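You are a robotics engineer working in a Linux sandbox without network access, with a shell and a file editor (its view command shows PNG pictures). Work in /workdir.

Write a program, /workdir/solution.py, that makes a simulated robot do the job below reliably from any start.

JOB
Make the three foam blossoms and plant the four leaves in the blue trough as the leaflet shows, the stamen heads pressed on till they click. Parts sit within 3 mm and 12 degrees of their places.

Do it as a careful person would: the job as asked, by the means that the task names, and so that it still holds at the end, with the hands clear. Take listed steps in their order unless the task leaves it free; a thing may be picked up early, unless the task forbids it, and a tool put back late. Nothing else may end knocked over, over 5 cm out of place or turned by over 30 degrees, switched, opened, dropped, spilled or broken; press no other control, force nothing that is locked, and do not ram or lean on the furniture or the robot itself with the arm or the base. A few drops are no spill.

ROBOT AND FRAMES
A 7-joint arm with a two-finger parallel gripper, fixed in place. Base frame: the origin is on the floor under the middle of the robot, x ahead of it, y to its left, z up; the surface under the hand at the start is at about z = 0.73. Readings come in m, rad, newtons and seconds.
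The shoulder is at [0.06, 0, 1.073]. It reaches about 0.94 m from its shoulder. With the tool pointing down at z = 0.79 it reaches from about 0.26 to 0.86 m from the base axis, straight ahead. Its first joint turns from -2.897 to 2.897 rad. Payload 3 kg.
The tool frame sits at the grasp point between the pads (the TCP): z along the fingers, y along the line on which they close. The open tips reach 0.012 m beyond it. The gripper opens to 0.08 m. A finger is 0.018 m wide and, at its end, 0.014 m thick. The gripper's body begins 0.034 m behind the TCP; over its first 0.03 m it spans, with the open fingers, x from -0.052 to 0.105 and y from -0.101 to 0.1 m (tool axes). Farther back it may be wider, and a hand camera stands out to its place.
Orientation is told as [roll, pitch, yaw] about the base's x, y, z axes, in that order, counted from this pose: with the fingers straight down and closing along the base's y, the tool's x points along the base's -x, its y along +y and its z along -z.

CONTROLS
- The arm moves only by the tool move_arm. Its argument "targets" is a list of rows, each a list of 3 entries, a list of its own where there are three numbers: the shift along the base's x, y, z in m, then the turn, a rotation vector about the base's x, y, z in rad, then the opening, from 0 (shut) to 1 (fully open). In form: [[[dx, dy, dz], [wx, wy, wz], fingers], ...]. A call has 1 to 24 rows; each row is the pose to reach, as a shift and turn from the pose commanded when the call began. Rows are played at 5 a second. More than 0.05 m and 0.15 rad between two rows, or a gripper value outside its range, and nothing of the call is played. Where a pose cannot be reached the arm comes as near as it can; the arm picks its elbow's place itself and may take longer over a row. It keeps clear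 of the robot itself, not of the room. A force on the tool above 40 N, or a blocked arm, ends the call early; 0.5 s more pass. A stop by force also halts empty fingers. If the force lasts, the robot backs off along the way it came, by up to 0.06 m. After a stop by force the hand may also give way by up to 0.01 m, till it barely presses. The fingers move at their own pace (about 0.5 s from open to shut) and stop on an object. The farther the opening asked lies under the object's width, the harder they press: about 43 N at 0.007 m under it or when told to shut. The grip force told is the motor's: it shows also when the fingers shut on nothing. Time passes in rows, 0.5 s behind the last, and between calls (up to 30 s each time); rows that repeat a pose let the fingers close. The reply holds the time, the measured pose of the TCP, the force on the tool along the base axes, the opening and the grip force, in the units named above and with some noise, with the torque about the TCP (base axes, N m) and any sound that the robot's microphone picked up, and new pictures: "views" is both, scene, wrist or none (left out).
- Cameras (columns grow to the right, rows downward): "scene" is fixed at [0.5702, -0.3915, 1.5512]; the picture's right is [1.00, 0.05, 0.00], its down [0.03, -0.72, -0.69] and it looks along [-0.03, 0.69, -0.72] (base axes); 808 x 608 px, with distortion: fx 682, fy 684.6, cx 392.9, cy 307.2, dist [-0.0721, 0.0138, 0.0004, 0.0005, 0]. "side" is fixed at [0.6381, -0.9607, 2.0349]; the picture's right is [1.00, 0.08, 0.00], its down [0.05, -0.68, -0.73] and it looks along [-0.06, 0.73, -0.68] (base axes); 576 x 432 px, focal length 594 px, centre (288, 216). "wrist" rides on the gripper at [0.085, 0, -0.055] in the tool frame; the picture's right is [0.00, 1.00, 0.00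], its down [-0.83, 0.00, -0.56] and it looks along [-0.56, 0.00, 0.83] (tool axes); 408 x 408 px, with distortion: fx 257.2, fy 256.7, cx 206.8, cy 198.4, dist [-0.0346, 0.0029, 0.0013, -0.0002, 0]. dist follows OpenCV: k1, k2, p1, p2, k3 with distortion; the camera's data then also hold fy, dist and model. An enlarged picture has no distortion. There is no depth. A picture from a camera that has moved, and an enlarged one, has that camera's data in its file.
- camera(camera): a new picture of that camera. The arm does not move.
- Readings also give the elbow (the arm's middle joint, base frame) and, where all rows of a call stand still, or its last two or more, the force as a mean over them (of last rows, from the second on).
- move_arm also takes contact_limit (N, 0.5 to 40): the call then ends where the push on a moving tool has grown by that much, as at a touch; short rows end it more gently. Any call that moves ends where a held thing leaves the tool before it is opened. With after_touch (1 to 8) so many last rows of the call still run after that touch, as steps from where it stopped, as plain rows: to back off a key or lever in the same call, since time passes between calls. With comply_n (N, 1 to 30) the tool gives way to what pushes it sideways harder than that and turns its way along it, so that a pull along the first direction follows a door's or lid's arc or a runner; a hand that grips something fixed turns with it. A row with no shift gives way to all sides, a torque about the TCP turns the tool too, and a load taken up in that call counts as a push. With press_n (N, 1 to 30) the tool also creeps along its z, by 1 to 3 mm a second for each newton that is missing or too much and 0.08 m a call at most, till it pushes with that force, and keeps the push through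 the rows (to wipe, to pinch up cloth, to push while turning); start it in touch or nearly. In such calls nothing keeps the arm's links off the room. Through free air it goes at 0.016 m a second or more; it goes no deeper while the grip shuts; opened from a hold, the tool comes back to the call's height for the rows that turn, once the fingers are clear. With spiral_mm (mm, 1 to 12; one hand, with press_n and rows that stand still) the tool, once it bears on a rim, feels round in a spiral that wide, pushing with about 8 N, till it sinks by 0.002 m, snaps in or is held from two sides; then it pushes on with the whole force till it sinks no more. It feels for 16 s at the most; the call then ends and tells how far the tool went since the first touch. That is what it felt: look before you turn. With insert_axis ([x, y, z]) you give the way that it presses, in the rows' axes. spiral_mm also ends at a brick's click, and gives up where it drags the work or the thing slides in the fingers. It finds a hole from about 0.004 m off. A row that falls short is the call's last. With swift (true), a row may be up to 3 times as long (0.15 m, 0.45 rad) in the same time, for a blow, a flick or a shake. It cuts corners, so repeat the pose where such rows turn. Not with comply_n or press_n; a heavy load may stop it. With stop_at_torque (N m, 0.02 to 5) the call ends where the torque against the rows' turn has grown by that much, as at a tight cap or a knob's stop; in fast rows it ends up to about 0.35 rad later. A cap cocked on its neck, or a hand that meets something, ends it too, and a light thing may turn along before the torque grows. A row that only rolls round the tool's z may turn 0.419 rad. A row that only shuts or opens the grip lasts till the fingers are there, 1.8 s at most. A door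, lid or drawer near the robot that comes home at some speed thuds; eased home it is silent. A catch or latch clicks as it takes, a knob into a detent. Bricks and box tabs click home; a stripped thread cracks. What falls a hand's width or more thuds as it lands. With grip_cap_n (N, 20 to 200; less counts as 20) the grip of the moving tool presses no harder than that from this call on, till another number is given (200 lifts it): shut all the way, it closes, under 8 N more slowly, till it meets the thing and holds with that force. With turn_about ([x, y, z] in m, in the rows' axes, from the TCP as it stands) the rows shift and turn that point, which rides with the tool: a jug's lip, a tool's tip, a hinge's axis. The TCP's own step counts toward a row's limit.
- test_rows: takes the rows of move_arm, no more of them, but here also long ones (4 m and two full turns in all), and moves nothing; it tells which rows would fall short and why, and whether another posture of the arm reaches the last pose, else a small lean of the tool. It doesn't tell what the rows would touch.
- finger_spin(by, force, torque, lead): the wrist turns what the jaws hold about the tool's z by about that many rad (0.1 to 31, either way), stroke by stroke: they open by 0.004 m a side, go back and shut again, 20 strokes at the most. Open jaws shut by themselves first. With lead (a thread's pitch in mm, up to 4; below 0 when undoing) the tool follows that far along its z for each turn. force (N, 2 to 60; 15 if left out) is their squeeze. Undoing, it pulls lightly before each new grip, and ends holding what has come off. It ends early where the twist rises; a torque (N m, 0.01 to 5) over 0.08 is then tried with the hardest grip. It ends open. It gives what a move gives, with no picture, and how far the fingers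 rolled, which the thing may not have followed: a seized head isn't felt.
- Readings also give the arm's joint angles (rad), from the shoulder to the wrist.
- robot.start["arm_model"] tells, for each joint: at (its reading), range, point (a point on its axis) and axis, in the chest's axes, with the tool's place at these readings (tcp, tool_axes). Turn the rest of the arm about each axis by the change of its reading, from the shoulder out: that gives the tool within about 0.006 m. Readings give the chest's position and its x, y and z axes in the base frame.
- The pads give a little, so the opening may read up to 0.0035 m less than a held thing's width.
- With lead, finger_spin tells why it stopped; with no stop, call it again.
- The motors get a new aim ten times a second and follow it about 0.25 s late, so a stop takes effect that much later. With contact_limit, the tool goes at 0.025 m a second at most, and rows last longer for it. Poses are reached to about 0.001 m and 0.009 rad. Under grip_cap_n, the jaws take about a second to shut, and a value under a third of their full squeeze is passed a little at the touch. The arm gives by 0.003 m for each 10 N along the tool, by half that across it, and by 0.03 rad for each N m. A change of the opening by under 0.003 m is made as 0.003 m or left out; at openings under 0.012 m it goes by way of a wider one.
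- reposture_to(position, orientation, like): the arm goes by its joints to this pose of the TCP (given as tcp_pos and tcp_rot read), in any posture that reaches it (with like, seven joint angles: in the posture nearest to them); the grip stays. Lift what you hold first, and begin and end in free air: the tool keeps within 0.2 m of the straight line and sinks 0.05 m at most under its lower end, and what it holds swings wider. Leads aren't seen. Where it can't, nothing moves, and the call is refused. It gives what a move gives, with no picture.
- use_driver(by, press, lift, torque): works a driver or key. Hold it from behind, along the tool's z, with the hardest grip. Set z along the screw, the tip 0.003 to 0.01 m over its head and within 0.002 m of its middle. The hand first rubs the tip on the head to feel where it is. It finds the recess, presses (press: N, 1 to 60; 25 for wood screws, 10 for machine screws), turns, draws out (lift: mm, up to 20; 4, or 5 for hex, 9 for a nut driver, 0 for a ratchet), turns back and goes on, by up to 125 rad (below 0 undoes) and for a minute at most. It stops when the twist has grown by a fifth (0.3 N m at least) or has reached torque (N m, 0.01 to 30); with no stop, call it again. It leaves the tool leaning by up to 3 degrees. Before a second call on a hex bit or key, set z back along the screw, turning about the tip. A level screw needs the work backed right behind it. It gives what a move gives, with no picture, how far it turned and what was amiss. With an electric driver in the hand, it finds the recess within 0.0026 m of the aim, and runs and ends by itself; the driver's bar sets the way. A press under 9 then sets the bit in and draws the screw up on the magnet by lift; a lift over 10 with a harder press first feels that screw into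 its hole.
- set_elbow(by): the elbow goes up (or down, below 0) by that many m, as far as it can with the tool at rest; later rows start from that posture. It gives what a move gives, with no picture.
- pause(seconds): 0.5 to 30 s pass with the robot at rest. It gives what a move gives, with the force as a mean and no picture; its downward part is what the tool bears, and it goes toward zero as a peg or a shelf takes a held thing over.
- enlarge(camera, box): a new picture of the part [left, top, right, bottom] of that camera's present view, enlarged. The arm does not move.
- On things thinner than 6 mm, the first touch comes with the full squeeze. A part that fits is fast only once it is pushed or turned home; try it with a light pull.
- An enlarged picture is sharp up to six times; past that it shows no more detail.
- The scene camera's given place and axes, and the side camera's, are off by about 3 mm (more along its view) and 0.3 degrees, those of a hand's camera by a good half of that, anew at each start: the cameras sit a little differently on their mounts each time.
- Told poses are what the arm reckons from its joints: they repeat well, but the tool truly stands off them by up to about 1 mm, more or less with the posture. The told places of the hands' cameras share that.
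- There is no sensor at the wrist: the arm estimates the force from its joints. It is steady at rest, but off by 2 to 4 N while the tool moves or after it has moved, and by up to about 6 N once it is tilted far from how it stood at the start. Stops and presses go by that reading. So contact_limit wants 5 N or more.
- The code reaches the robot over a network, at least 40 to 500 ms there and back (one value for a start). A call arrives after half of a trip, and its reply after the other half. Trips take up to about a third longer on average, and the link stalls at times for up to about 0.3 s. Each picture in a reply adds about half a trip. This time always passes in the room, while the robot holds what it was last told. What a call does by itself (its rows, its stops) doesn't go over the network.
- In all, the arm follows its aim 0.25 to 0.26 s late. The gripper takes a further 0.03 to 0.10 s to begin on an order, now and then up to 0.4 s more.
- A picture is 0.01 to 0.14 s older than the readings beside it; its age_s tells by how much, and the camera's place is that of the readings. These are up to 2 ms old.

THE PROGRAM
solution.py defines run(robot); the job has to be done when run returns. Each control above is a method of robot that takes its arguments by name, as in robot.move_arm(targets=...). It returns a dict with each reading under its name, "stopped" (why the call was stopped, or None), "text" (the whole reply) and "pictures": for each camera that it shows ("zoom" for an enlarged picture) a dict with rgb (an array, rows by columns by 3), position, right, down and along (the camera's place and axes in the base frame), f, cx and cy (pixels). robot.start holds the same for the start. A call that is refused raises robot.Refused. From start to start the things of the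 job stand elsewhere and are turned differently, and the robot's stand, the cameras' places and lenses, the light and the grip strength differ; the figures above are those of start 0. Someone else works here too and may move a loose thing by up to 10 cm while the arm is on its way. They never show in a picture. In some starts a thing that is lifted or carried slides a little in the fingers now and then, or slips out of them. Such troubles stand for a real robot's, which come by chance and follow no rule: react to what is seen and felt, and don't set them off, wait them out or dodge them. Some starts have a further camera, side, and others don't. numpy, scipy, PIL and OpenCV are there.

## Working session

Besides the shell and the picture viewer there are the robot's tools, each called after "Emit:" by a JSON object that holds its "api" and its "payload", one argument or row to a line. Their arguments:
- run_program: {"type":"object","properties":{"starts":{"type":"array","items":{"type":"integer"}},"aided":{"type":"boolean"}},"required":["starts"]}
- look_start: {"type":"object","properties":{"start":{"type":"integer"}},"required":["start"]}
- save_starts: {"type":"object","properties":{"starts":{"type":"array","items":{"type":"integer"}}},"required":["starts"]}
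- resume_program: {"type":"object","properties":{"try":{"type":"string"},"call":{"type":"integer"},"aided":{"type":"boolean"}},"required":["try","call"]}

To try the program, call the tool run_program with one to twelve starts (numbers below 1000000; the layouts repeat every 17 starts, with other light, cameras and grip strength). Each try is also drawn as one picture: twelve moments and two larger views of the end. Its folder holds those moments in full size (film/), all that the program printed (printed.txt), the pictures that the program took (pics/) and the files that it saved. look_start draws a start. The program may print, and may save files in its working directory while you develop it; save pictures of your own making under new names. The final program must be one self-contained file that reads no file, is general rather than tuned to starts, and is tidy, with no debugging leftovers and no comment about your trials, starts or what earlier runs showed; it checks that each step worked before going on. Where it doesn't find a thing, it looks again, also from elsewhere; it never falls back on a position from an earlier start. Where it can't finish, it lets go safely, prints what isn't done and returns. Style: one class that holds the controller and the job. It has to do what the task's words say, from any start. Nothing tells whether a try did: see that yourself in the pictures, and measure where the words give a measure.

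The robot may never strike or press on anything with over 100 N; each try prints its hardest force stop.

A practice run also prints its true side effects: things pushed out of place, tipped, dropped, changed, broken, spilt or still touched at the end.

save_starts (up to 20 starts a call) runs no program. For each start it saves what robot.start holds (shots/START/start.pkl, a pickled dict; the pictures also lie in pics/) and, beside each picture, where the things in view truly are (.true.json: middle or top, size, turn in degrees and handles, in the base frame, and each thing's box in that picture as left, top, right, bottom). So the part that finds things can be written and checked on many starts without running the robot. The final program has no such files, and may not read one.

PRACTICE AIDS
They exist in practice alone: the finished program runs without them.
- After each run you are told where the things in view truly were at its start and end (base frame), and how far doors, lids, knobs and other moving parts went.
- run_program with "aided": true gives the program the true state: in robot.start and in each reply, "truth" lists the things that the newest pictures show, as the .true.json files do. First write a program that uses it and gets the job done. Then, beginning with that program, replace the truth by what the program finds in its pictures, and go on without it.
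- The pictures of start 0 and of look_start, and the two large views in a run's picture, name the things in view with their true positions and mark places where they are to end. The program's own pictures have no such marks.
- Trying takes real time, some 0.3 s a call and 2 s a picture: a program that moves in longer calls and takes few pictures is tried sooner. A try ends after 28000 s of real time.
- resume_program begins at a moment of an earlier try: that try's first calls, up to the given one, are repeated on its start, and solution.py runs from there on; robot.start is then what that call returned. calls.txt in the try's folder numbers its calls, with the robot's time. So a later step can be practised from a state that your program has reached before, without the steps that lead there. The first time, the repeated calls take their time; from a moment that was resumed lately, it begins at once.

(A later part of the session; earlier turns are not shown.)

```bash
cd /workdir; cat src/r_hand.py
```

```text
    # ------------------------------------------------------------ handling

    def go(self, goal, posture):
        """Goes through free air to the pose, in a posture like the given one."""
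        self.travel(solve(self.arm, goal, posture[None], 12)[0][0])
        if not self.move(goal, rest=1):
            raise Trouble("the hand met something")

    def come_over(self, point):
        """Brings the tool to the point, pointing down."""
        tools = np.array([pose(point) @ spin(yaw) @ POINTING_DOWN for yaw in range(0, 360, 30)])
        postures, cost = self.best_postures(tools, self.things())
        cost += 9 * (hand_gap(tools, self.opening, self.things()) < 0)
        self.go(tools[cost.argmin()], postures[cost.argmin()])

    def take(self, part, placing):
        """Has a last look at the part from just over it, grips it and lifts it."""
        grasp, name = placing.grasp, NAMES[part.kind]
        self.set_fingers(grasp.spread)
        self.go(part.pose @ grasp.tools @ pose(UP * -APPROACH), placing.first)
        view, flat = behind(self.snap(middle_of(part), 0.045), self.others(part)), self.lies_flat(part)
        fit = refine(MODELS[part.kind], part.pose, [view], (2.5, 1.5, 1, 0.7, 0.5), shift=(0.6, 0.6, 0.15), tilt=0.4, twist=1,
                     axes=np.eye(3) if flat else None)
        if fit.fit < 0.55:
            raise Trouble(f"the {name} is not where it was")
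        part.pose, goal = fit.pose, fit.pose @ grasp.tools
        lowest = room_gap(apply(goal, np.concatenate([box_corners(box) for box in finger_boxes(self.opening)]))).min()
        goal = shifted(goal, UP * np.clip(0.5 * MM - lowest, 0, 2 * MM))
        self.align(goal @ pose(UP * -0.02))
        if not self.move(goal, 0.005, 1, contact_limit=10) and distance(self.tool, goal) > 3 * MM:
            self.move(goal @ pose(UP * -APPROACH), 0.008)
            raise Trouble(f"the fingers met something beside the {name}")
        self.set_fingers(grasp.grip)
        self.loose = [other for other in self.loose if other is not part]
        self.held, part.grasp = part, grasp
        part.in_hand = part.seat = grasp.askew @ inverse(self.tool) @ part.pose
        self.move(shifted(self.tool, UP * 0.02), 0.005)
        self.move(shifted(self.tool, UP * 0.025), 0.012, 1)
        self.study_held(measured=False)

    def gripping(self):
        return self.reply["finger_force"] > 0.45 and self.reply["grip_width"] > 0.4 * MM

    def study_held(self, measured=True):
        """Measures how the part sits in the fingers; gives how far it has shifted there."""
        part, before, width = self.held, self.held.in_hand, self.reply["grip_width"]
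        part.pose = self.tool @ before
        if not self.gripping():
            raise Trouble(f"the {NAMES[part.kind]} is not in the fingers")
        view = behind(self.snap(middle_of(part), 0.022 if part.kind == "head" else 0.04), self.others())
        by_shank = part.kind == "leaf" and 4 * MM < width < SHANK
        squash = 0.93 - width / (SHANK if by_shank else part.grasp.width) if by_shank or part.kind in LAYERS else 0
        fit = held_fit(part.kind, part.seat, without_holes(view, self.trough), max(0, squash), measured)
        if fit.fit < 0.5:
            raise Trouble(f"the {NAMES[part.kind]} can't be made out in the fingers")
        part.in_hand, part.seat = inverse(view.tool) @ fit.pose, fit.seat
        if by_shank and abs(part.in_hand[1, 2]) < 0.12:
            part.in_hand = pose(part.in_hand[:3, 3] * [1, 0, 1], frame(part.in_hand[:3, 2] * [1, 0, 1], part.in_hand[:3, 0]))
        part.pose = view.tool @ part.in_hand
        return distance(before, part.in_hand) + 0.012 * np.linalg.norm(rotation_between(before, part.in_hand))

    def hover(self, slot, aside):
        """Brings the held part over the best target that its seat in the fingers allows."""
        part, measured = self.held, False
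        for tries_left in range(5, -1, -1):
            grasp = Record(tools=inverse(part.in_hand)[None], cost=np.zeros(1), spread=part.grasp.spread[None])
            placing = self.best_placing(part, grasp, self.targets(slot, part))
            if not placing:
                raise Trouble(f"no way to set the {NAMES[part.kind]} down")
            target = placing.target
            self.go(shifted(target.pose, target.way * (target.rise + HOVER)) @ inverse(part.in_hand), placing.last)
            if self.study_held() > 2 * MM and tries_left:
                continue
            slack = np.zeros(3) if target.role == "rest" else self.slack(target.pose[:3, 3])
            if slack is not None or measured or not tries_left:
                break
            self.follow_trough()
            measured = True
        aside = frame(target.way, (self.tool @ self.camera)[:3, 2])[:, :2] @ aside
        target.pose = shifted(target.pose, (0 if slack is None else slack) - aside)
        self.align(shifted(target.pose, target.way * (target.rise + HOVER)) @ inverse(part.in_hand))
        return target

    def lower(self, target):
        """Lowers the held part to the target. False, and back up, if it missed the pin or the hole:
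        foam then gives way in the fingers, while a head stops the hand."""
        part, start = self.held, self.tool
        goal = target.pose @ inverse(part.in_hand)
        if target.rise > 0:
            entered = shifted(goal, target.way * max(0.0, target.rise - 4.5 * MM))
            self.move(entered, 0.004, 1, contact_limit=7)
            if distance(self.tool, entered) > 2.5 * MM or part.kind != "head" and self.study_held() > 3 * MM:
                self.move(start, 0.005, 1)
                self.study_held()
                return False
        self.move(goal, 0.005, 1, contact_limit=7)
        return True

    def press(self, slot):
        """Presses on the stamen head with the tips of the shut fingers, step by step, till it clicks."""
        self.set_fingers(0)
        top = (self.trough @ slot.pose)[:3, 3] + UP * (HEAD_HEIGHT + PAD_TIP)
        self.come_over(top + UP * 0.015)
        self.move(shifted(self.tool, top + UP * 0.005 - self.tool[:3, 3]), 0.005, 2)
        clicks, idle, steps = self.clicks, self.reply["wrist_force"][2], 0
        while (self.clicks == clicks and steps < 13 and self.reply["wrist_force"][2] - idle < 30
               and self.tool[2, 3] > top[2] - 0.006 and not self.reply["stopped"]):
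            self.step(-2 * MM)
            steps += 1
        self.step(steps * 2 * MM + 0.015)

    def let_go(self):
        part = self.held
        self.set_fingers(part.grasp.spread)
        self.held, part.pose = None, self.tool @ part.in_hand
        self.loose.append(part)
        self.move(backed_off(self.tool), 0.008, 1)

    def put(self, slot):
        """Sets the held part down in the slot or on its way there, and gives the target."""
        for aside in TRIES:
            target = self.hover(slot, aside * (1.7 if slot.kind == "leaf" else 1))
            if self.lower(target):
                self.let_go()
                return target
        raise Trouble(f"the {NAMES[self.held.kind]} keeps missing its place")

    def recover(self):
        """Gets the hand free and empty after a step that failed, and finds out where the part is."""
        part = self.held
        self.step(0.03, 4)
        if part and self.gripping():
            spot = self.free_spots(self.tool[:3, 3])[0]
            self.come_over(spot + UP * 0.075)
            lowest = min(part_points(part, self.tool @ part.in_hand)[:, 2].min(), self.tool[2, 3] - PAD_TIP)
            self.move(shifted(self.tool, UP * (spot[2] + 0.004 - lowest)), 0.005, 1, contact_limit=6)
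            self.let_go()
            self.scan(spot)
        elif part:
            self.held = None
            self.set_fingers(part.grasp.spread + 0.01)
            known = sum(other.kind == part.kind and other.sure for other in self.loose)
            self.scan(middle_of(part) * [1, 1, 0] + UP * MAT[2, 1])
            if sum(other.kind == part.kind and other.sure for other in self.loose) <= known:
                self.survey()

    # ------------------------------------------------------------ the job

    def lies_flat(self, part):
        point = part.pose[:3, 3]
        return (part.kind in LAYERS and part.sure and angle(part.pose[:3, 2], UP) < 6
                and abs(point[2] - support_height(point)) < 4 * MM and np.ptp(support_height(part_points(part))) == 0)

    def pick_out(self, slot):
        """A loose part for the slot, whose pose is known well enough to take it; first those in the way."""
        def effort(part):
            middle = middle_of(part)
            in_the_way = 20 * over_trough(part) + 2 * (box_gap(middle, LANE) < 0)
            return (0.5 * self.setbacks(part) + 0.2 * np.linalg.norm(middle - slot.pose[:3, 3])
                    + 3 * (not part.sure) - in_the_way)

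        searches = 0
        for _ in range(12):
            choice = [part for part in self.loose if part.kind == slot.kind and part.sure
                      or not part.sure and COLOURS[part.kind] == COLOURS[slot.kind] and self.setbacks(part) < 3 + searches]
            if not choice:
                if searches == 2:
                    break
                searches += 1
                self.search()
                continue
            part = min(choice, key=effort)
            point = middle_of(part)
            if self.lies_flat(part) and not self.setbacks(part):
                part.pose = levelled(part.pose, support_height(point))
                return part
            self.inspect(point)
            near = [part for part in self.loose if np.linalg.norm(middle_of(part) - point) < 0.042]
            found = [part for part in near if part.kind == slot.kind and part.sure]
            if found:
                return min(found, key=effort)
            self.awkward.append(point)
            if part.sure:
                self.scan(point)
        raise Missing(f"no {NAMES[slot.kind]} was found")

    def sits_well(self, part, slot, from_here=True):
        """Measures a part that was let go, if need be from two sides; whether it is in its place."""
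        views, middle, head = [], apply(self.trough @ slot.pose, MODELS[part.kind].middle), part.kind == "head"
        for here in (from_here and not head, False):
            views.append(self.snap(middle, 0.04) if here else self.look(middle, 0.04, 0.14, views, (35, 50) if head else (60, 90)))
            slack = self.slack(middle)
            if slack is None and not here:
                self.follow_trough()
                return self.sits_well(part, slot, False) if from_here else False
            place = shifted(self.trough @ slot.pose, np.zeros(3) if slack is None else slack)
            guesses = [place, part.pose] + [place @ spin(yaw) for yaw in (-14, 14, -28, 28) if not head]
            view = behind(views[-1], self.others(part))
            fit = max((refine(MODELS[part.kind], T, [view], FINE_REACHES if head else REACHES, shift=(1, 1, 0.3), tilt=3, twist=8)
                       for T in guesses), key=lambda fit: fit.fit)
            if fit.fit > 0.5:
                part.pose = fit.pose
                if is_at(part.kind, fit.pose, place, AT_FIRST if from_here or self.only_leaves() else AT_LAST):
                    return True
        return False

    def only_leaves(self):
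        return all(part.kind == "leaf" for part in self.planted.values())

    def plant(self, part, slot):
        self.loose = [other for other in self.loose if other is not part]
        self.planted[slot.name], self.awkward = part, []

    def carry(self, slot):
        """Takes a part as far towards the slot as one grasp allows."""
        part, clicks = self.pick_out(slot), self.clicks
        if slot.name and is_at(part.kind, part.pose, self.trough @ slot.pose, AT_FIRST):
            return self.plant(part, slot)
        try:
            placing = self.plan(part, slot)
        finally:
            self.awkward.append(middle_of(part))
        self.take(part, placing)
        if self.put(slot).role == "home" and (part.kind == "head" and self.clicks > clicks or self.sits_well(part, slot)):
            self.plant(part, slot)

    def review(self, slot):
        """Looks whether a part is still in its place; if it isn't, it counts as loose again."""
        if not self.sits_well(self.planted[slot.name], slot, False):
            self.loose.append(self.planted.pop(slot.name))

    def attempt(self, step, slot):
        """Tries a step. Where it fails, the hand is got free for the next."""
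        for action in (lambda: step(slot), self.recover, self.recover):
            with suppress(Trouble, self.robot.Refused):
                return action()
        return self.recover()

    def fill(self, slot):
        """Brings a part to the slot, by way of other places where that takes a new grasp, and presses a head on."""
        clicks, presses = self.clicks, 0
        for tries in range(1, 28):
            if slot.name not in self.planted:
                self.attempt(self.carry if tries % 5 else self.clear_trough, slot)
            elif slot.kind != "head" or self.clicks > clicks:
                return
            elif presses == 5:
                return print(f"No click was heard from the {slot.name}.")
            else:
                presses += 1
                self.attempt(self.press, slot)
                if self.clicks == clicks:
                    self.attempt(self.review, slot)
        raise Trouble(f"the {slot.name} could not be put in place")

    def set_aside(self, part):
        self.attempt(self.carry, Record(kind=part.kind, name=None, pose=part.pose))

    def clear_trough(self, slot):
        """Looks for parts that have fallen into the trough, and takes out those that the slot has no use for."""
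        for x in (-0.08, 0.08):
            self.scan(apply(self.trough, (x, 0, 0)), 0.09)
        for part in [part for part in self.loose if part.sure and part.kind != slot.kind and over_trough(part)]:
            self.set_aside(part)

    def clear_lane(self):
        """Fetches the parts from behind the trough while the stems are bare, as the blossoms would bar the way."""
        for _ in range(8):
            behind = [part for part in self.loose if part.sure and part.kind != "calyx" and box_gap(middle_of(part), LANE) < 0]
            if behind:
                self.set_aside(behind[0])

    def complete(self, kind):
        """Does one step of the leaflet, and makes good what has come out of place by its end."""
        slots = [slot for slot in make_slots() if slot.kind == kind]
        for _ in range(4):
            for slot in slots:
                if slot.name not in self.planted:
                    self.fill(slot)
            for slot in slots if kind != "head" else []:
                self.attempt(self.review, slot)
            if all(slot.name in self.planted for slot in slots):
                return
        raise Trouble(f"a {NAMES[kind]} does not stay in place")

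    def build(self):
        try:
            self.find_trough()
            self.survey()
            self.complete("leaf")
            self.clear_lane()
            for kind in (*LAYERS, "head", "leaf"):
                self.complete(kind)
        except (Trouble, Missing, self.robot.Refused) as trouble:
            print(f"Stopped: {trouble}.")
        if self.held:
            with suppress(Trouble):
                self.move(shifted(self.tool, UP * (BENCH[2, 1] - self.tool[2, 3])), 0.005, contact_limit=6)
            self.set_fingers(self.held.grasp.spread)
        self.step(0.04)
        undone = [slot.name for slot in make_slots() if slot.name not in self.planted]
        print("Not done: " + ", ".join(undone) if undone else "All parts are in place.")
```

```bash
cd /workdir; cat src/p_ctrl.py src/q_job.py
```

```text
# ---------------------------------------------------------------- the controller and the job

SURVEY = ((-440, 60), (-440, -160), (-250, -160), (-250, 60), (0, 90), (-70, -160), (110, -160), (240, 70), (290, -160),
          (430, -160), (430, 70))


class Trouble(Exception):
    """A step that could not be done as planned."""


class Missing(Exception):
    """A part that is nowhere to be seen."""


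class Florist:
    """Poses are kept in the frame in which the trough was found, which stands at self.world in the robot's base frame."""

    def __init__(self, robot):
        self.robot = robot
        self.trough, self.clicks = np.eye(4), 0
        self.mount, self.bias, self.zeros = np.eye(4), np.zeros(6), np.zeros(7)
        self.set_world(np.eye(4), robot.start)
        self.lens = robot.start["pictures"]["wrist"]
        self.camera = inverse(self.tool) @ make_view(self.lens).told
        self.opening = FULL_OPENING
        self.loose, self.planted, self.held, self.awkward = [], {}, None, []
        self.leaflet = LEAFLET + np.array([(-60, 40), (0, 0), (0, 0)]) * MM
        self.random = np.random.default_rng(0)

    # ------------------------------------------------------------ moving

    def set_world(self, world, reply):
        self.world, self.arm = world, make_arm(self.robot.start, world)
        self.note(reply)

    def true_pose(self, told, posture):
        """Where the tool is, given its told pose in the base frame, as the joints' zeros are a little off."""
        reckoned, true = forward(self.arm, np.array([posture, posture + self.zeros]))[0]
        return true @ inverse(reckoned) @ inverse(self.world) @ told

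    def note(self, reply):
        self.reply, self.posture = reply, np.array(reply["joint angles"])
        self.told = pose(reply["tcp_pos"], Rotation.from_euler("xyz", reply["tcp_rot"]).as_matrix()) @ POINTING_DOWN
        self.tool = self.true_pose(self.told, self.posture)
        self.clicks += bool(re.search("heard:.*(snap|click)", reply.get("text", "")))

    def move(self, goal, pace=0.04, rest=0, leeway=0.01, **limits):
        """Goes straight to the goal, at so many metres a row. False if it was stopped by a touch."""
        for _ in range(8):
            shift = self.world[:3, :3] @ (goal[:3, 3] - self.tool[:3, 3])
            roll = self.world[:3, :3] @ rotation_between(self.tool, goal)
            count = int(max(np.linalg.norm(shift) / pace, np.linalg.norm(roll) / 0.14)) + 1
            shares = np.minimum(np.arange(1, count + rest + 1) / count, 1)[:24]
            rows = [[list(shift * share), list(roll * share), self.opening / FULL_OPENING] for share in shares]
            self.note(self.robot.move_arm(targets=rows, **limits))
            stopped = self.reply["stopped"]
            if stopped and "held thing" not in stopped:
                return False
            if not stopped and shares[-1] == 1:
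                break
        if distance(self.tool, goal) > leeway:
            raise Trouble("a pose is out of reach")
        return True

    def align(self, goal):
        """Comes as near to the goal as the arm can."""
        for _ in range(4):
            if not self.move(goal, 0.005, 1) or distance(self.tool, goal) < 0.45 * MM:
                break

    def step(self, rise, rows=3, **limits):
        """Shifts the arm's aim up or down, wherever the tool itself has got to."""
        self.note(self.robot.move_arm(targets=[[[0, 0, rise], [0, 0, 0], self.opening / FULL_OPENING]] * rows, **limits))

    def set_fingers(self, opening, force=20):
        self.opening = float(np.clip(opening, 0, FULL_OPENING))
        for _ in range(4):
            self.step(0, 5, grip_cap_n=force)
            if not self.reply["stopped"]:
                break

    def fixed_points(self):
        return np.concatenate([apply(self.trough, TROUGH_POINTS), leaflet_ends(self.leaflet)]
                              + [part_points(part) for part in self.planted.values()])

    def loose_points(self, but=None):
        return np.concatenate([np.zeros((0, 3))] + [part_points(part) for part in self.loose if part is not but])

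    def things(self):
        """Points of the stems and of all parts that are not in the hand."""
        return np.concatenate([self.fixed_points(), self.loose_points()])

    def path_gap(self, path):
        """The least room along a path of postures, relative to what is wanted there."""
        steps = np.concatenate([np.linspace(a, b, int(np.abs(b - a).max() / 0.025) + 2)
                                for a, b in zip(path, path[1:])])
        tools, things = forward(self.arm, steps)[0], self.things()
        gap = np.minimum(hand_gap(tools, self.opening, things), arm_gap(self.arm, steps, things))
        if self.held:
            load = carried(tools, part_points(self.held, self.held.in_hand)[::3])
            gap = np.minimum(gap, np.minimum(room_gap(load), cKDTree(things).query(load)[0] - 3 * MM).min(1))
        gone = np.r_[0, np.cumsum(np.abs(np.diff(steps, axis=0)).max(1))]
        wanted = np.minimum(0.03, np.minimum(gap[0] + 0.1 * gone, gap[-1] + 0.1 * (gone[-1] - gone)))
        return float((gap - wanted).min())

    def raised(self, posture, height):
        tool = forward(self.arm, posture[None])[0][0]
        inward = unit((self.arm.points[0] - tool[:3, 3]) * [1, 1, 0])
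        return solve(self.arm, shifted(tool, (UP + 0.15 * inward) * height), posture[None], 15)[0][0]

    def arch(self, first, last):
        """Postures in short steps after the first, up to the last, with which the tool does not sag."""
        steps = np.linspace(first, last, int(np.abs(last - first).max() / 0.9) + 2)
        tools = forward(self.arm, steps)[0]
        tools[:, 2, 3] = np.maximum(tools[:, 2, 3], np.linspace(*tools[[0, -1], 2, 3], len(steps)))
        return [*solve(self.arm, tools, steps, 10, 0)[0][1:-1], last]

    def route(self, posture):
        routes = []
        for first, second in ((0, 0), (0.04, 0.04), (0.09, 0.03), (0.03, 0.09), (0.1, 0.1), (0.17, 0.17), (0.27, 0.27)):
            via = [self.raised(self.posture, first), self.raised(posture, second)] if first else []
            path = [self.posture]
            for corner in via + [posture]:
                path += self.arch(path[-1], corner)
            routes.append((self.path_gap(path), path))
            if routes[-1][0] > -3 * MM:
                return path
        gap, path = max(routes, key=lambda route: route[0])
        if gap < -20 * MM:
            raise Trouble("no free way")
        return path

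    def travel(self, posture):
        """Goes to the posture through free air, by the joints where the robot will, else in short straight moves."""
        for step in self.route(posture)[1:]:
            goal = self.world @ forward(self.arm, step[None])[0][0] @ POINTING_DOWN
            try:
                self.note(self.robot.reposture_to(position=list(goal[:3, 3]), like=list(step),
                                                  orientation=list(Rotation.from_matrix(goal[:3, :3]).as_euler("xyz"))))
                free = not self.reply["stopped"] or "held thing" in self.reply["stopped"]
            except self.robot.Refused:
                free = all(self.move(tool, leeway=0.06) for tool in forward(self.arm, np.linspace(self.posture, step, 5)[1:])[0])
            if not free:
                raise Trouble("the arm was stopped on its way")

    def best_postures(self, tools, things):
        """For each pose the easiest posture that reaches it and keeps clear, and its cost."""
        postures, reached = postures_for(self.arm, tools, self.posture)
        clear = arm_gap(self.arm, postures.reshape(-1, 7), things).reshape(reached.shape) > 0
        cost = 0.12 * np.linalg.norm(postures - self.posture, axis=2) + strain(self.arm, postures)
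        cost = np.where(reached & clear, cost, np.inf)
        return postures[np.arange(len(tools)), cost.argmin(1)], cost.min(1)

    # ------------------------------------------------------------ looking

    def snap(self, point, radius):
        """An enlarged picture of the hand camera, of so many metres round the point."""
        lens, size = self.lens, len(self.lens["rgb"])
        local = apply(inverse(self.tool @ self.camera), point)
        depth = max(local[2], 0.03)
        half = int(np.clip(radius / depth * lens["f"], size / 12, size / 2))
        u, v = np.clip(local[:2] / depth * lens["f"] + [lens["cx"], lens["cy"]], half, size - half).astype(int).tolist()
        reply = self.robot.enlarge(camera="wrist", box=[u - half, v - half, u + half, v + half])
        view = make_view(reply["pictures"]["zoom"])
        view.posture, view.opening = self.posture, self.reply["grip_width"]
        return self.placed(view)

    def placed(self, view):
        """The view with the true places of the hand and its camera, and with what may stand in its way."""
        view.tool = self.true_pose(nudged(view.told, -self.bias) @ inverse(self.camera), view.posture)
        view.eye = view.tool @ self.camera @ self.mount
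        view.screens = [(view.tool, np.concatenate([finger_boxes(view.opening), PALM[:1]])),
                        (self.trough, TROUGH[None]), (np.eye(4), RACK[None]), (SHEAR, self.leaflet[None])]
        return view

    def others(self, part=None):
        """The parts whose poses are known, but for this one."""
        return [other for other in (*self.planted.values(), *self.loose) if other.sure and other is not part]

    def trough_view(self, view, trough):
        """The view with the parts left out that might be mistaken for the edges of the trough, if it stands so."""
        shown = [make_part(part.kind, trough @ inverse(self.trough) @ part.pose, True) for part in self.planted.values()]
        shown += [make_part(self.held.kind, view.tool @ self.held.in_hand, True)] if self.held else []
        view = behind(view, shown + self.loose)
        view.screens = [view.screens[0], (trough, TROUGH[None] + [6 * MM, -6 * MM]), *view.screens[2:]]
        return view

    def slack(self, point):
        """How far the trough stands off its reckoned place, which differs a little with the arm's posture;
        None if it isn't there."""
        view = self.trough_view(self.snap(point, 0.11), self.trough)
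        fit = refine(MODELS["trough"], self.trough, [view], (2, 1.2, 0.7, 0.5), shift=0.6, tilt=0.01, twist=0.01)
        return fit.pose[:3, 3] - self.trough[:3, 3] if fit.fit > 0.7 and distance(fit.pose, self.trough) < 1.5 * MM else None

    def follow_trough(self):
        """Measures the trough anew, as it stands loose, and takes along what is in it."""
        views, fits = [], []
        for reach in (0.3, 0.22):
            views.append(self.look(self.trough[:3, 3], 0.17, reach, views, (60, 90)))
        for guess in (self.trough, inverse(self.world) @ spotted_trough(views[0], self.world).pose):
            T = levelled(trough_near(bare(views[0]), guess).pose, 0)
            fits.append(refine(MODELS["trough"], T, [self.trough_view(view, T) for view in views], shift=1, tilt=0.01, twist=0.5))
        best = max(fits, key=lambda fit: fit.fit)
        if best.fit < 0.6:
            raise Trouble("the trough was lost from sight")
        shift = levelled(best.pose, 0) @ inverse(self.trough)
        for part in self.planted.values():
            part.pose = shift @ part.pose
        self.trough = shift @ self.trough

    def look(self, point, radius, reach=0.16, earlier=(), slopes=(55, 90), pointing=None):
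        """Takes the camera to a free place within reach of the point, unlike the earlier views, for a picture."""
        tools = np.array([spin(yaw) @ POINTING_DOWN @ turn([0, pitch, 0]) @ turn([roll, 0, 0]) for yaw in range(0, 360, 30)
                          for pitch in (-0.3, 0, 0.3, 0.6, 0.9) for roll in (-0.4, 0, 0.4)])
        eyes = tools @ self.camera
        tools[:, :3, 3] = point - reach * eyes[:, :3, 2] - eyes[:, :3, 3]
        sights, things = eyes[:, :3, 2], self.things()
        slope = np.degrees(np.arcsin(-sights[:, 2]))
        cost = np.abs(slope - np.clip(slope, *slopes)) / 20 + self.random.random(len(tools)) / 20
        for view in earlier:
            cost += np.maximum(0, 40 - np.degrees(np.arccos(sights @ unit(point - view.eye[:3, 3]) * 0.999))) / 15
        if pointing is not None:
            cost += 8 * np.linalg.norm(tools[:, :3, 2] - pointing, axis=1) ** 2
        for side in ((0.02, 0, 0), (-0.02, 0, 0), (0, 0.02, 0), (0, -0.02, 0)):
            cost += screened(point - reach * sights, point + side, ROOM[2:4]) / 2
        cost += 0.1 * np.arccos(np.clip((np.einsum("nij,ij->n", tools[:, :3, :3], self.tool[:3, :3]) - 1) / 2, -1, 1))
        usable = np.flatnonzero(within_reach(self.arm, tools) & (hand_gap(tools, self.opening, things) > 0.015))
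        usable = usable[np.argsort(cost[usable])[:30]]
        if len(usable):
            postures, effort = self.best_postures(tools[usable], things)
            if np.isfinite(effort.min()):
                self.travel(postures[np.argmin(cost[usable] + effort)])
                self.step(0, 1)
                return self.snap(point, radius)
        if reach > 0.45:
            raise Trouble("no place to look from")
        return self.look(point, radius, reach + 0.05, earlier, slopes, pointing)

    def find_trough(self):
        """Finds the trough with the room's cameras, then measures it and the hand camera's seat from near by."""
        for name in ("scene", "side", "wrist"):
            if name not in self.robot.start["pictures"]:
                continue
            view = make_view(self.robot.camera(camera=name)["pictures"][name])
            best = spotted_trough(view, np.eye(4))
            if best.fit > 0.5 and self.measure_trough(levelled(best.pose, SOIL_HEIGHT)):
                view.eye = inverse(best.pose) @ view.told
                return self.find_leaflet(view)
        raise Trouble("the trough was not found")

    def measure_trough(self, world):
        """Looks at the trough with the hand leaning every way, which also tells the errors of the camera and the arm."""
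        self.mount, self.zeros = np.eye(4), np.zeros(7)
        self.set_world(world, self.reply)
        views = [self.look(UP * 0.02, 0.15, 0.3, pointing=-UP)]
        tools = [self.told]
        self.set_world(world @ levelled(trough_near(views[0], np.eye(4)).pose, 0), self.reply)
        for lean, degrees in ((50, 50), (50, 90), (50, 130), (50, 170), (50, 220), (0, 180), (50, 270), (50, 320),
                              (50, 10), (0, 0)):
            pointing = unit(bearing(degrees) * np.tan(np.radians(lean)) - UP)
            views.append(self.look(np.array([-0.09 * bearing(degrees)[0], 0, 0.02]), 0.09, 0.18, pointing=pointing))
            tools.append(self.told)
        self.camera, self.bias = camera_seat(tools, [view.told for view in views], self.camera)
        for _ in range(2):
            shift, seat, zeros = calibrate([bare(self.placed(view)) for view in views], self.arm)
            self.mount, self.zeros = self.mount @ seat, self.zeros + zeros
            self.set_world(self.world @ shift, self.reply)
        return edge_fit(MODELS["trough"], np.eye(4), [bare(self.placed(view)) for view in views]) > 0.7

    def find_leaflet(self, overview):
        """Narrows down the room that is left free for the leaflet."""
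        views = [overview, self.look(np.array([0.19, 0.15, -0.03]), 0.1, 0.24, slopes=(60, 90))]
        views[-1].screens.pop()
        best = max((refine(MODELS["leaflet"], pose((x, 0, 0)), views, (8, 5, 3, 2), shift=4, tilt=0.3, twist=0.5)
                    for x in np.arange(-0.06, 0.04, 0.01)), key=lambda fit: fit.fit)
        if best.fit > 0.6:
            self.leaflet = LEAFLET + np.array([best.pose[0, 3] + np.array([-6, 6]) * MM, (0, 0), (0, 0)])

    def sort_out(self, views, point, radius):
        """Replaces what was known of the loose parts about the point by what the views show."""
        self.loose = [part for part in self.loose if np.linalg.norm((middle_of(part) - point)[:2]) > radius]
        self.loose = merged(self.loose, parts_in(views, [make_part("stems", self.trough, True)] + self.others(), self.random))

    def scan(self, point, radius=0.11):
        self.sort_out([self.look(point, 0.15, 0.27, slopes=(80, 90))], point, radius)

    def survey(self, scatter=0.0):
        """Looks over the whole work place for loose parts."""
        self.loose = []
        for x, y in SURVEY + self.random.normal(size=(len(SURVEY), 2)) * scatter:
            self.scan(np.array([x, y, -35]) * MM, 0)

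    def search(self):
        """Looks everywhere again, from other places, and also round the stems."""
        self.survey(25)
        for x, y, _ in STEMS:
            self.inspect(apply(self.trough, np.array([x, y, 20]) * MM))

    def inspect(self, point):
        """Finds anew, from two sides, what lies about the point."""
        views = []
        for _ in range(2):
            views.append(self.look(point, 0.06, 0.16, views))
        self.sort_out(views, point, 0.042)

    # ------------------------------------------------------------ planning

    def free_spots(self, near):
        """A few clear places on the mat, away from all that is tall, and in easy reach."""
        spots = np.array([(x, y, MAT[2, 1]) for x in np.arange(-0.37, 0.34, 0.02) for y in np.arange(-0.14, 0.09, 0.02)])
        spots, points = spots[support_height(spots) == MAT[2, 1]], np.concatenate([EDGES, self.things()])
        low, tall = [cKDTree(some[:, :2]).query(spots[:, :2])[0] for some in (points, points[points[:, 2] > -0.01])]
        reach = np.linalg.norm((spots - self.arm.points[0])[:, :2], axis=1)
        cost = (np.maximum(0, 0.05 - low) * 100 + np.maximum(0, 0.11 - tall) * 40 + np.maximum(0.08, np.abs(reach - 0.58)) * 12
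                + np.linalg.norm(spots - near, axis=1))
        best = []
        for _ in range(3):
            best.append(spots[cost.argmin()])
            cost += np.linalg.norm(spots - best[-1], axis=1) < 0.07
        return best

    def targets(self, slot, part):
        """The poses in which the part might be let go: in its place, or where it can be taken better."""
        others = cKDTree(np.concatenate([self.fixed_points(), self.loose_points(part)]))
        aside = part.rests + (stand_targets(self.trough) if part.kind == "leaf" else [])
        aside = [target for target in aside if others.query(part_points(part, target.pose))[0].min() > 0.008]
        return aside + (home_targets(slot, self.trough) if slot.name else [])

    def reach_costs(self, tools):
        """Postures for the poses, and their costs; the hand must also get away from there, upwards and backwards."""
        postures, cost = self.best_postures(tools, self.things())
        for away in (shifted(tools, UP * 0.045), backed_off(tools)):
            after, reached = solve(self.arm, away, postures, 10)
            cost += np.where(reached & (np.abs(after - postures).max(1) < 0.6), strain(self.arm, after) / 2, np.inf)
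        return postures, cost

    def best_placing(self, part, grasps, targets):
        """The cheapest pair of a grasp and a target, with the arm's postures for taking and for setting down."""
        count, best, held = len(grasps.cost), Record(cost=np.inf), part is self.held
        table = Record(poses=np.array([each.pose for each in targets]), stands=np.array([each.role == "stand" for each in targets]))
        cost = np.add.outer([target.cost for target in targets], grasps.cost).ravel()
        for first in range(0, len(cost), 20000):
            pairs = np.arange(first, min(first + 20000, len(cost)))
            tools, lifts = pairings(table, grasps, pairs)
            cost[pairs] += lean_cost(self.arm, tools) + np.where(lifts < (12 if held else 10.5) * MM, 0.04 * (lifts / MM) ** 2, np.inf)
        order, fixed, loose = np.flatnonzero(np.isfinite(cost)), self.fixed_points(), self.loose_points(part)
        first, taking = np.tile(self.posture, (count, 1)), np.full(count, 0 if held else np.nan)
        for batch in np.array_split(order[np.argsort(cost[order])], len(order) // 150 + 1):
            if not len(batch) or cost[batch[0]] > best.cost - 0.8:
                break
            batch = batch[~np.isinf(taking[batch % count])]
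            cost[batch] += crowding_cost(pairings(table, grasps, batch)[0], grasps.spread[batch % count], fixed, loose)
            batch = batch[np.argsort(cost[batch])[:min(50, np.sum(cost[batch] < best.cost))]]
            if not len(batch):
                continue
            new = np.unique(batch[np.isnan(taking[batch % count])] % count)
            if len(new):
                first[new], taking[new] = self.reach_costs(part.pose @ grasps.tools[new])
            tools, lifts = pairings(table, grasps, batch)
            last, setting = self.reach_costs(tools)
            total = cost[batch] + taking[batch % count] + setting
            if total.min() < best.cost:
                k = total.argmin()
                target, grasp = Record(**vars(targets[batch[k] // count])), batch[k] % count
                target.pose, target.rise = shifted(target.pose, target.way * lifts[k]), target.rise - lifts[k]
                best = Record(cost=total[k], grasp=chosen(grasps, grasp), target=target, first=first[grasp], last=last[k])
        return best if best.cost < np.inf else None

    def possible(self, part, grasps):
        """Those of the grasps for which there is room; one that would catch another part too is a last resort."""
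        place = shifted(part.pose, UP * np.clip(-room_gap(apply(part.pose, MODELS[part.kind].vertices)).min(), -MM, MM))
        grasps, loose = rated(grasps, lean_cost(self.arm, place @ grasps.tools)), self.loose_points(part)
        grasps = rated(grasps, crowding_cost(place @ grasps.tools, grasps.spread, self.fixed_points(), loose))
        near = loose[np.linalg.norm(loose - middle_of(part), axis=1) < 0.045]
        penalty = 8 if self.setbacks(part) > 2 else np.inf
        return rated(grasps, np.where(between_pads(place @ grasps.tools, grasps.spread, near), penalty, 0))

    def plan(self, part, slot):
        """The grasp that takes the part farthest towards its place. After setbacks, chance has a say."""
        part.rests = rest_targets(part, self.free_spots(middle_of(part)))
        targets, whim = self.targets(slot, part), self.random.normal(size=(3, 3)) * min(1.2, 0.4 * self.setbacks(part))
        grasps = self.possible(part, GRASPS[part.kind])
        placing = self.best_placing(part, rated(grasps, np.sum(grasps.tools[:, :3, :3] * whim, (1, 2))), targets)
        for grasps in makeshift_grasps(part) if not placing else []:
            grasps = self.possible(part, grasps)
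            grasps = rated(grasps, np.sum(grasps.tools[:, :3, :3] * whim, (1, 2)))
            if part.kind == "leaf":
                grasps = clear_of("leaf", grasps)
            placing = self.best_placing(part, chosen(grasps, np.argsort(grasps.cost)[:600]),
                                        [target for target in targets if target.role == "rest"])
            if placing:
                break
        if not placing:
            raise Trouble(f"no way to take the {NAMES[part.kind]}")
        return placing

    def setbacks(self, part):
        return sum(np.linalg.norm(point - middle_of(part)) < 0.03 for point in self.awkward)
```

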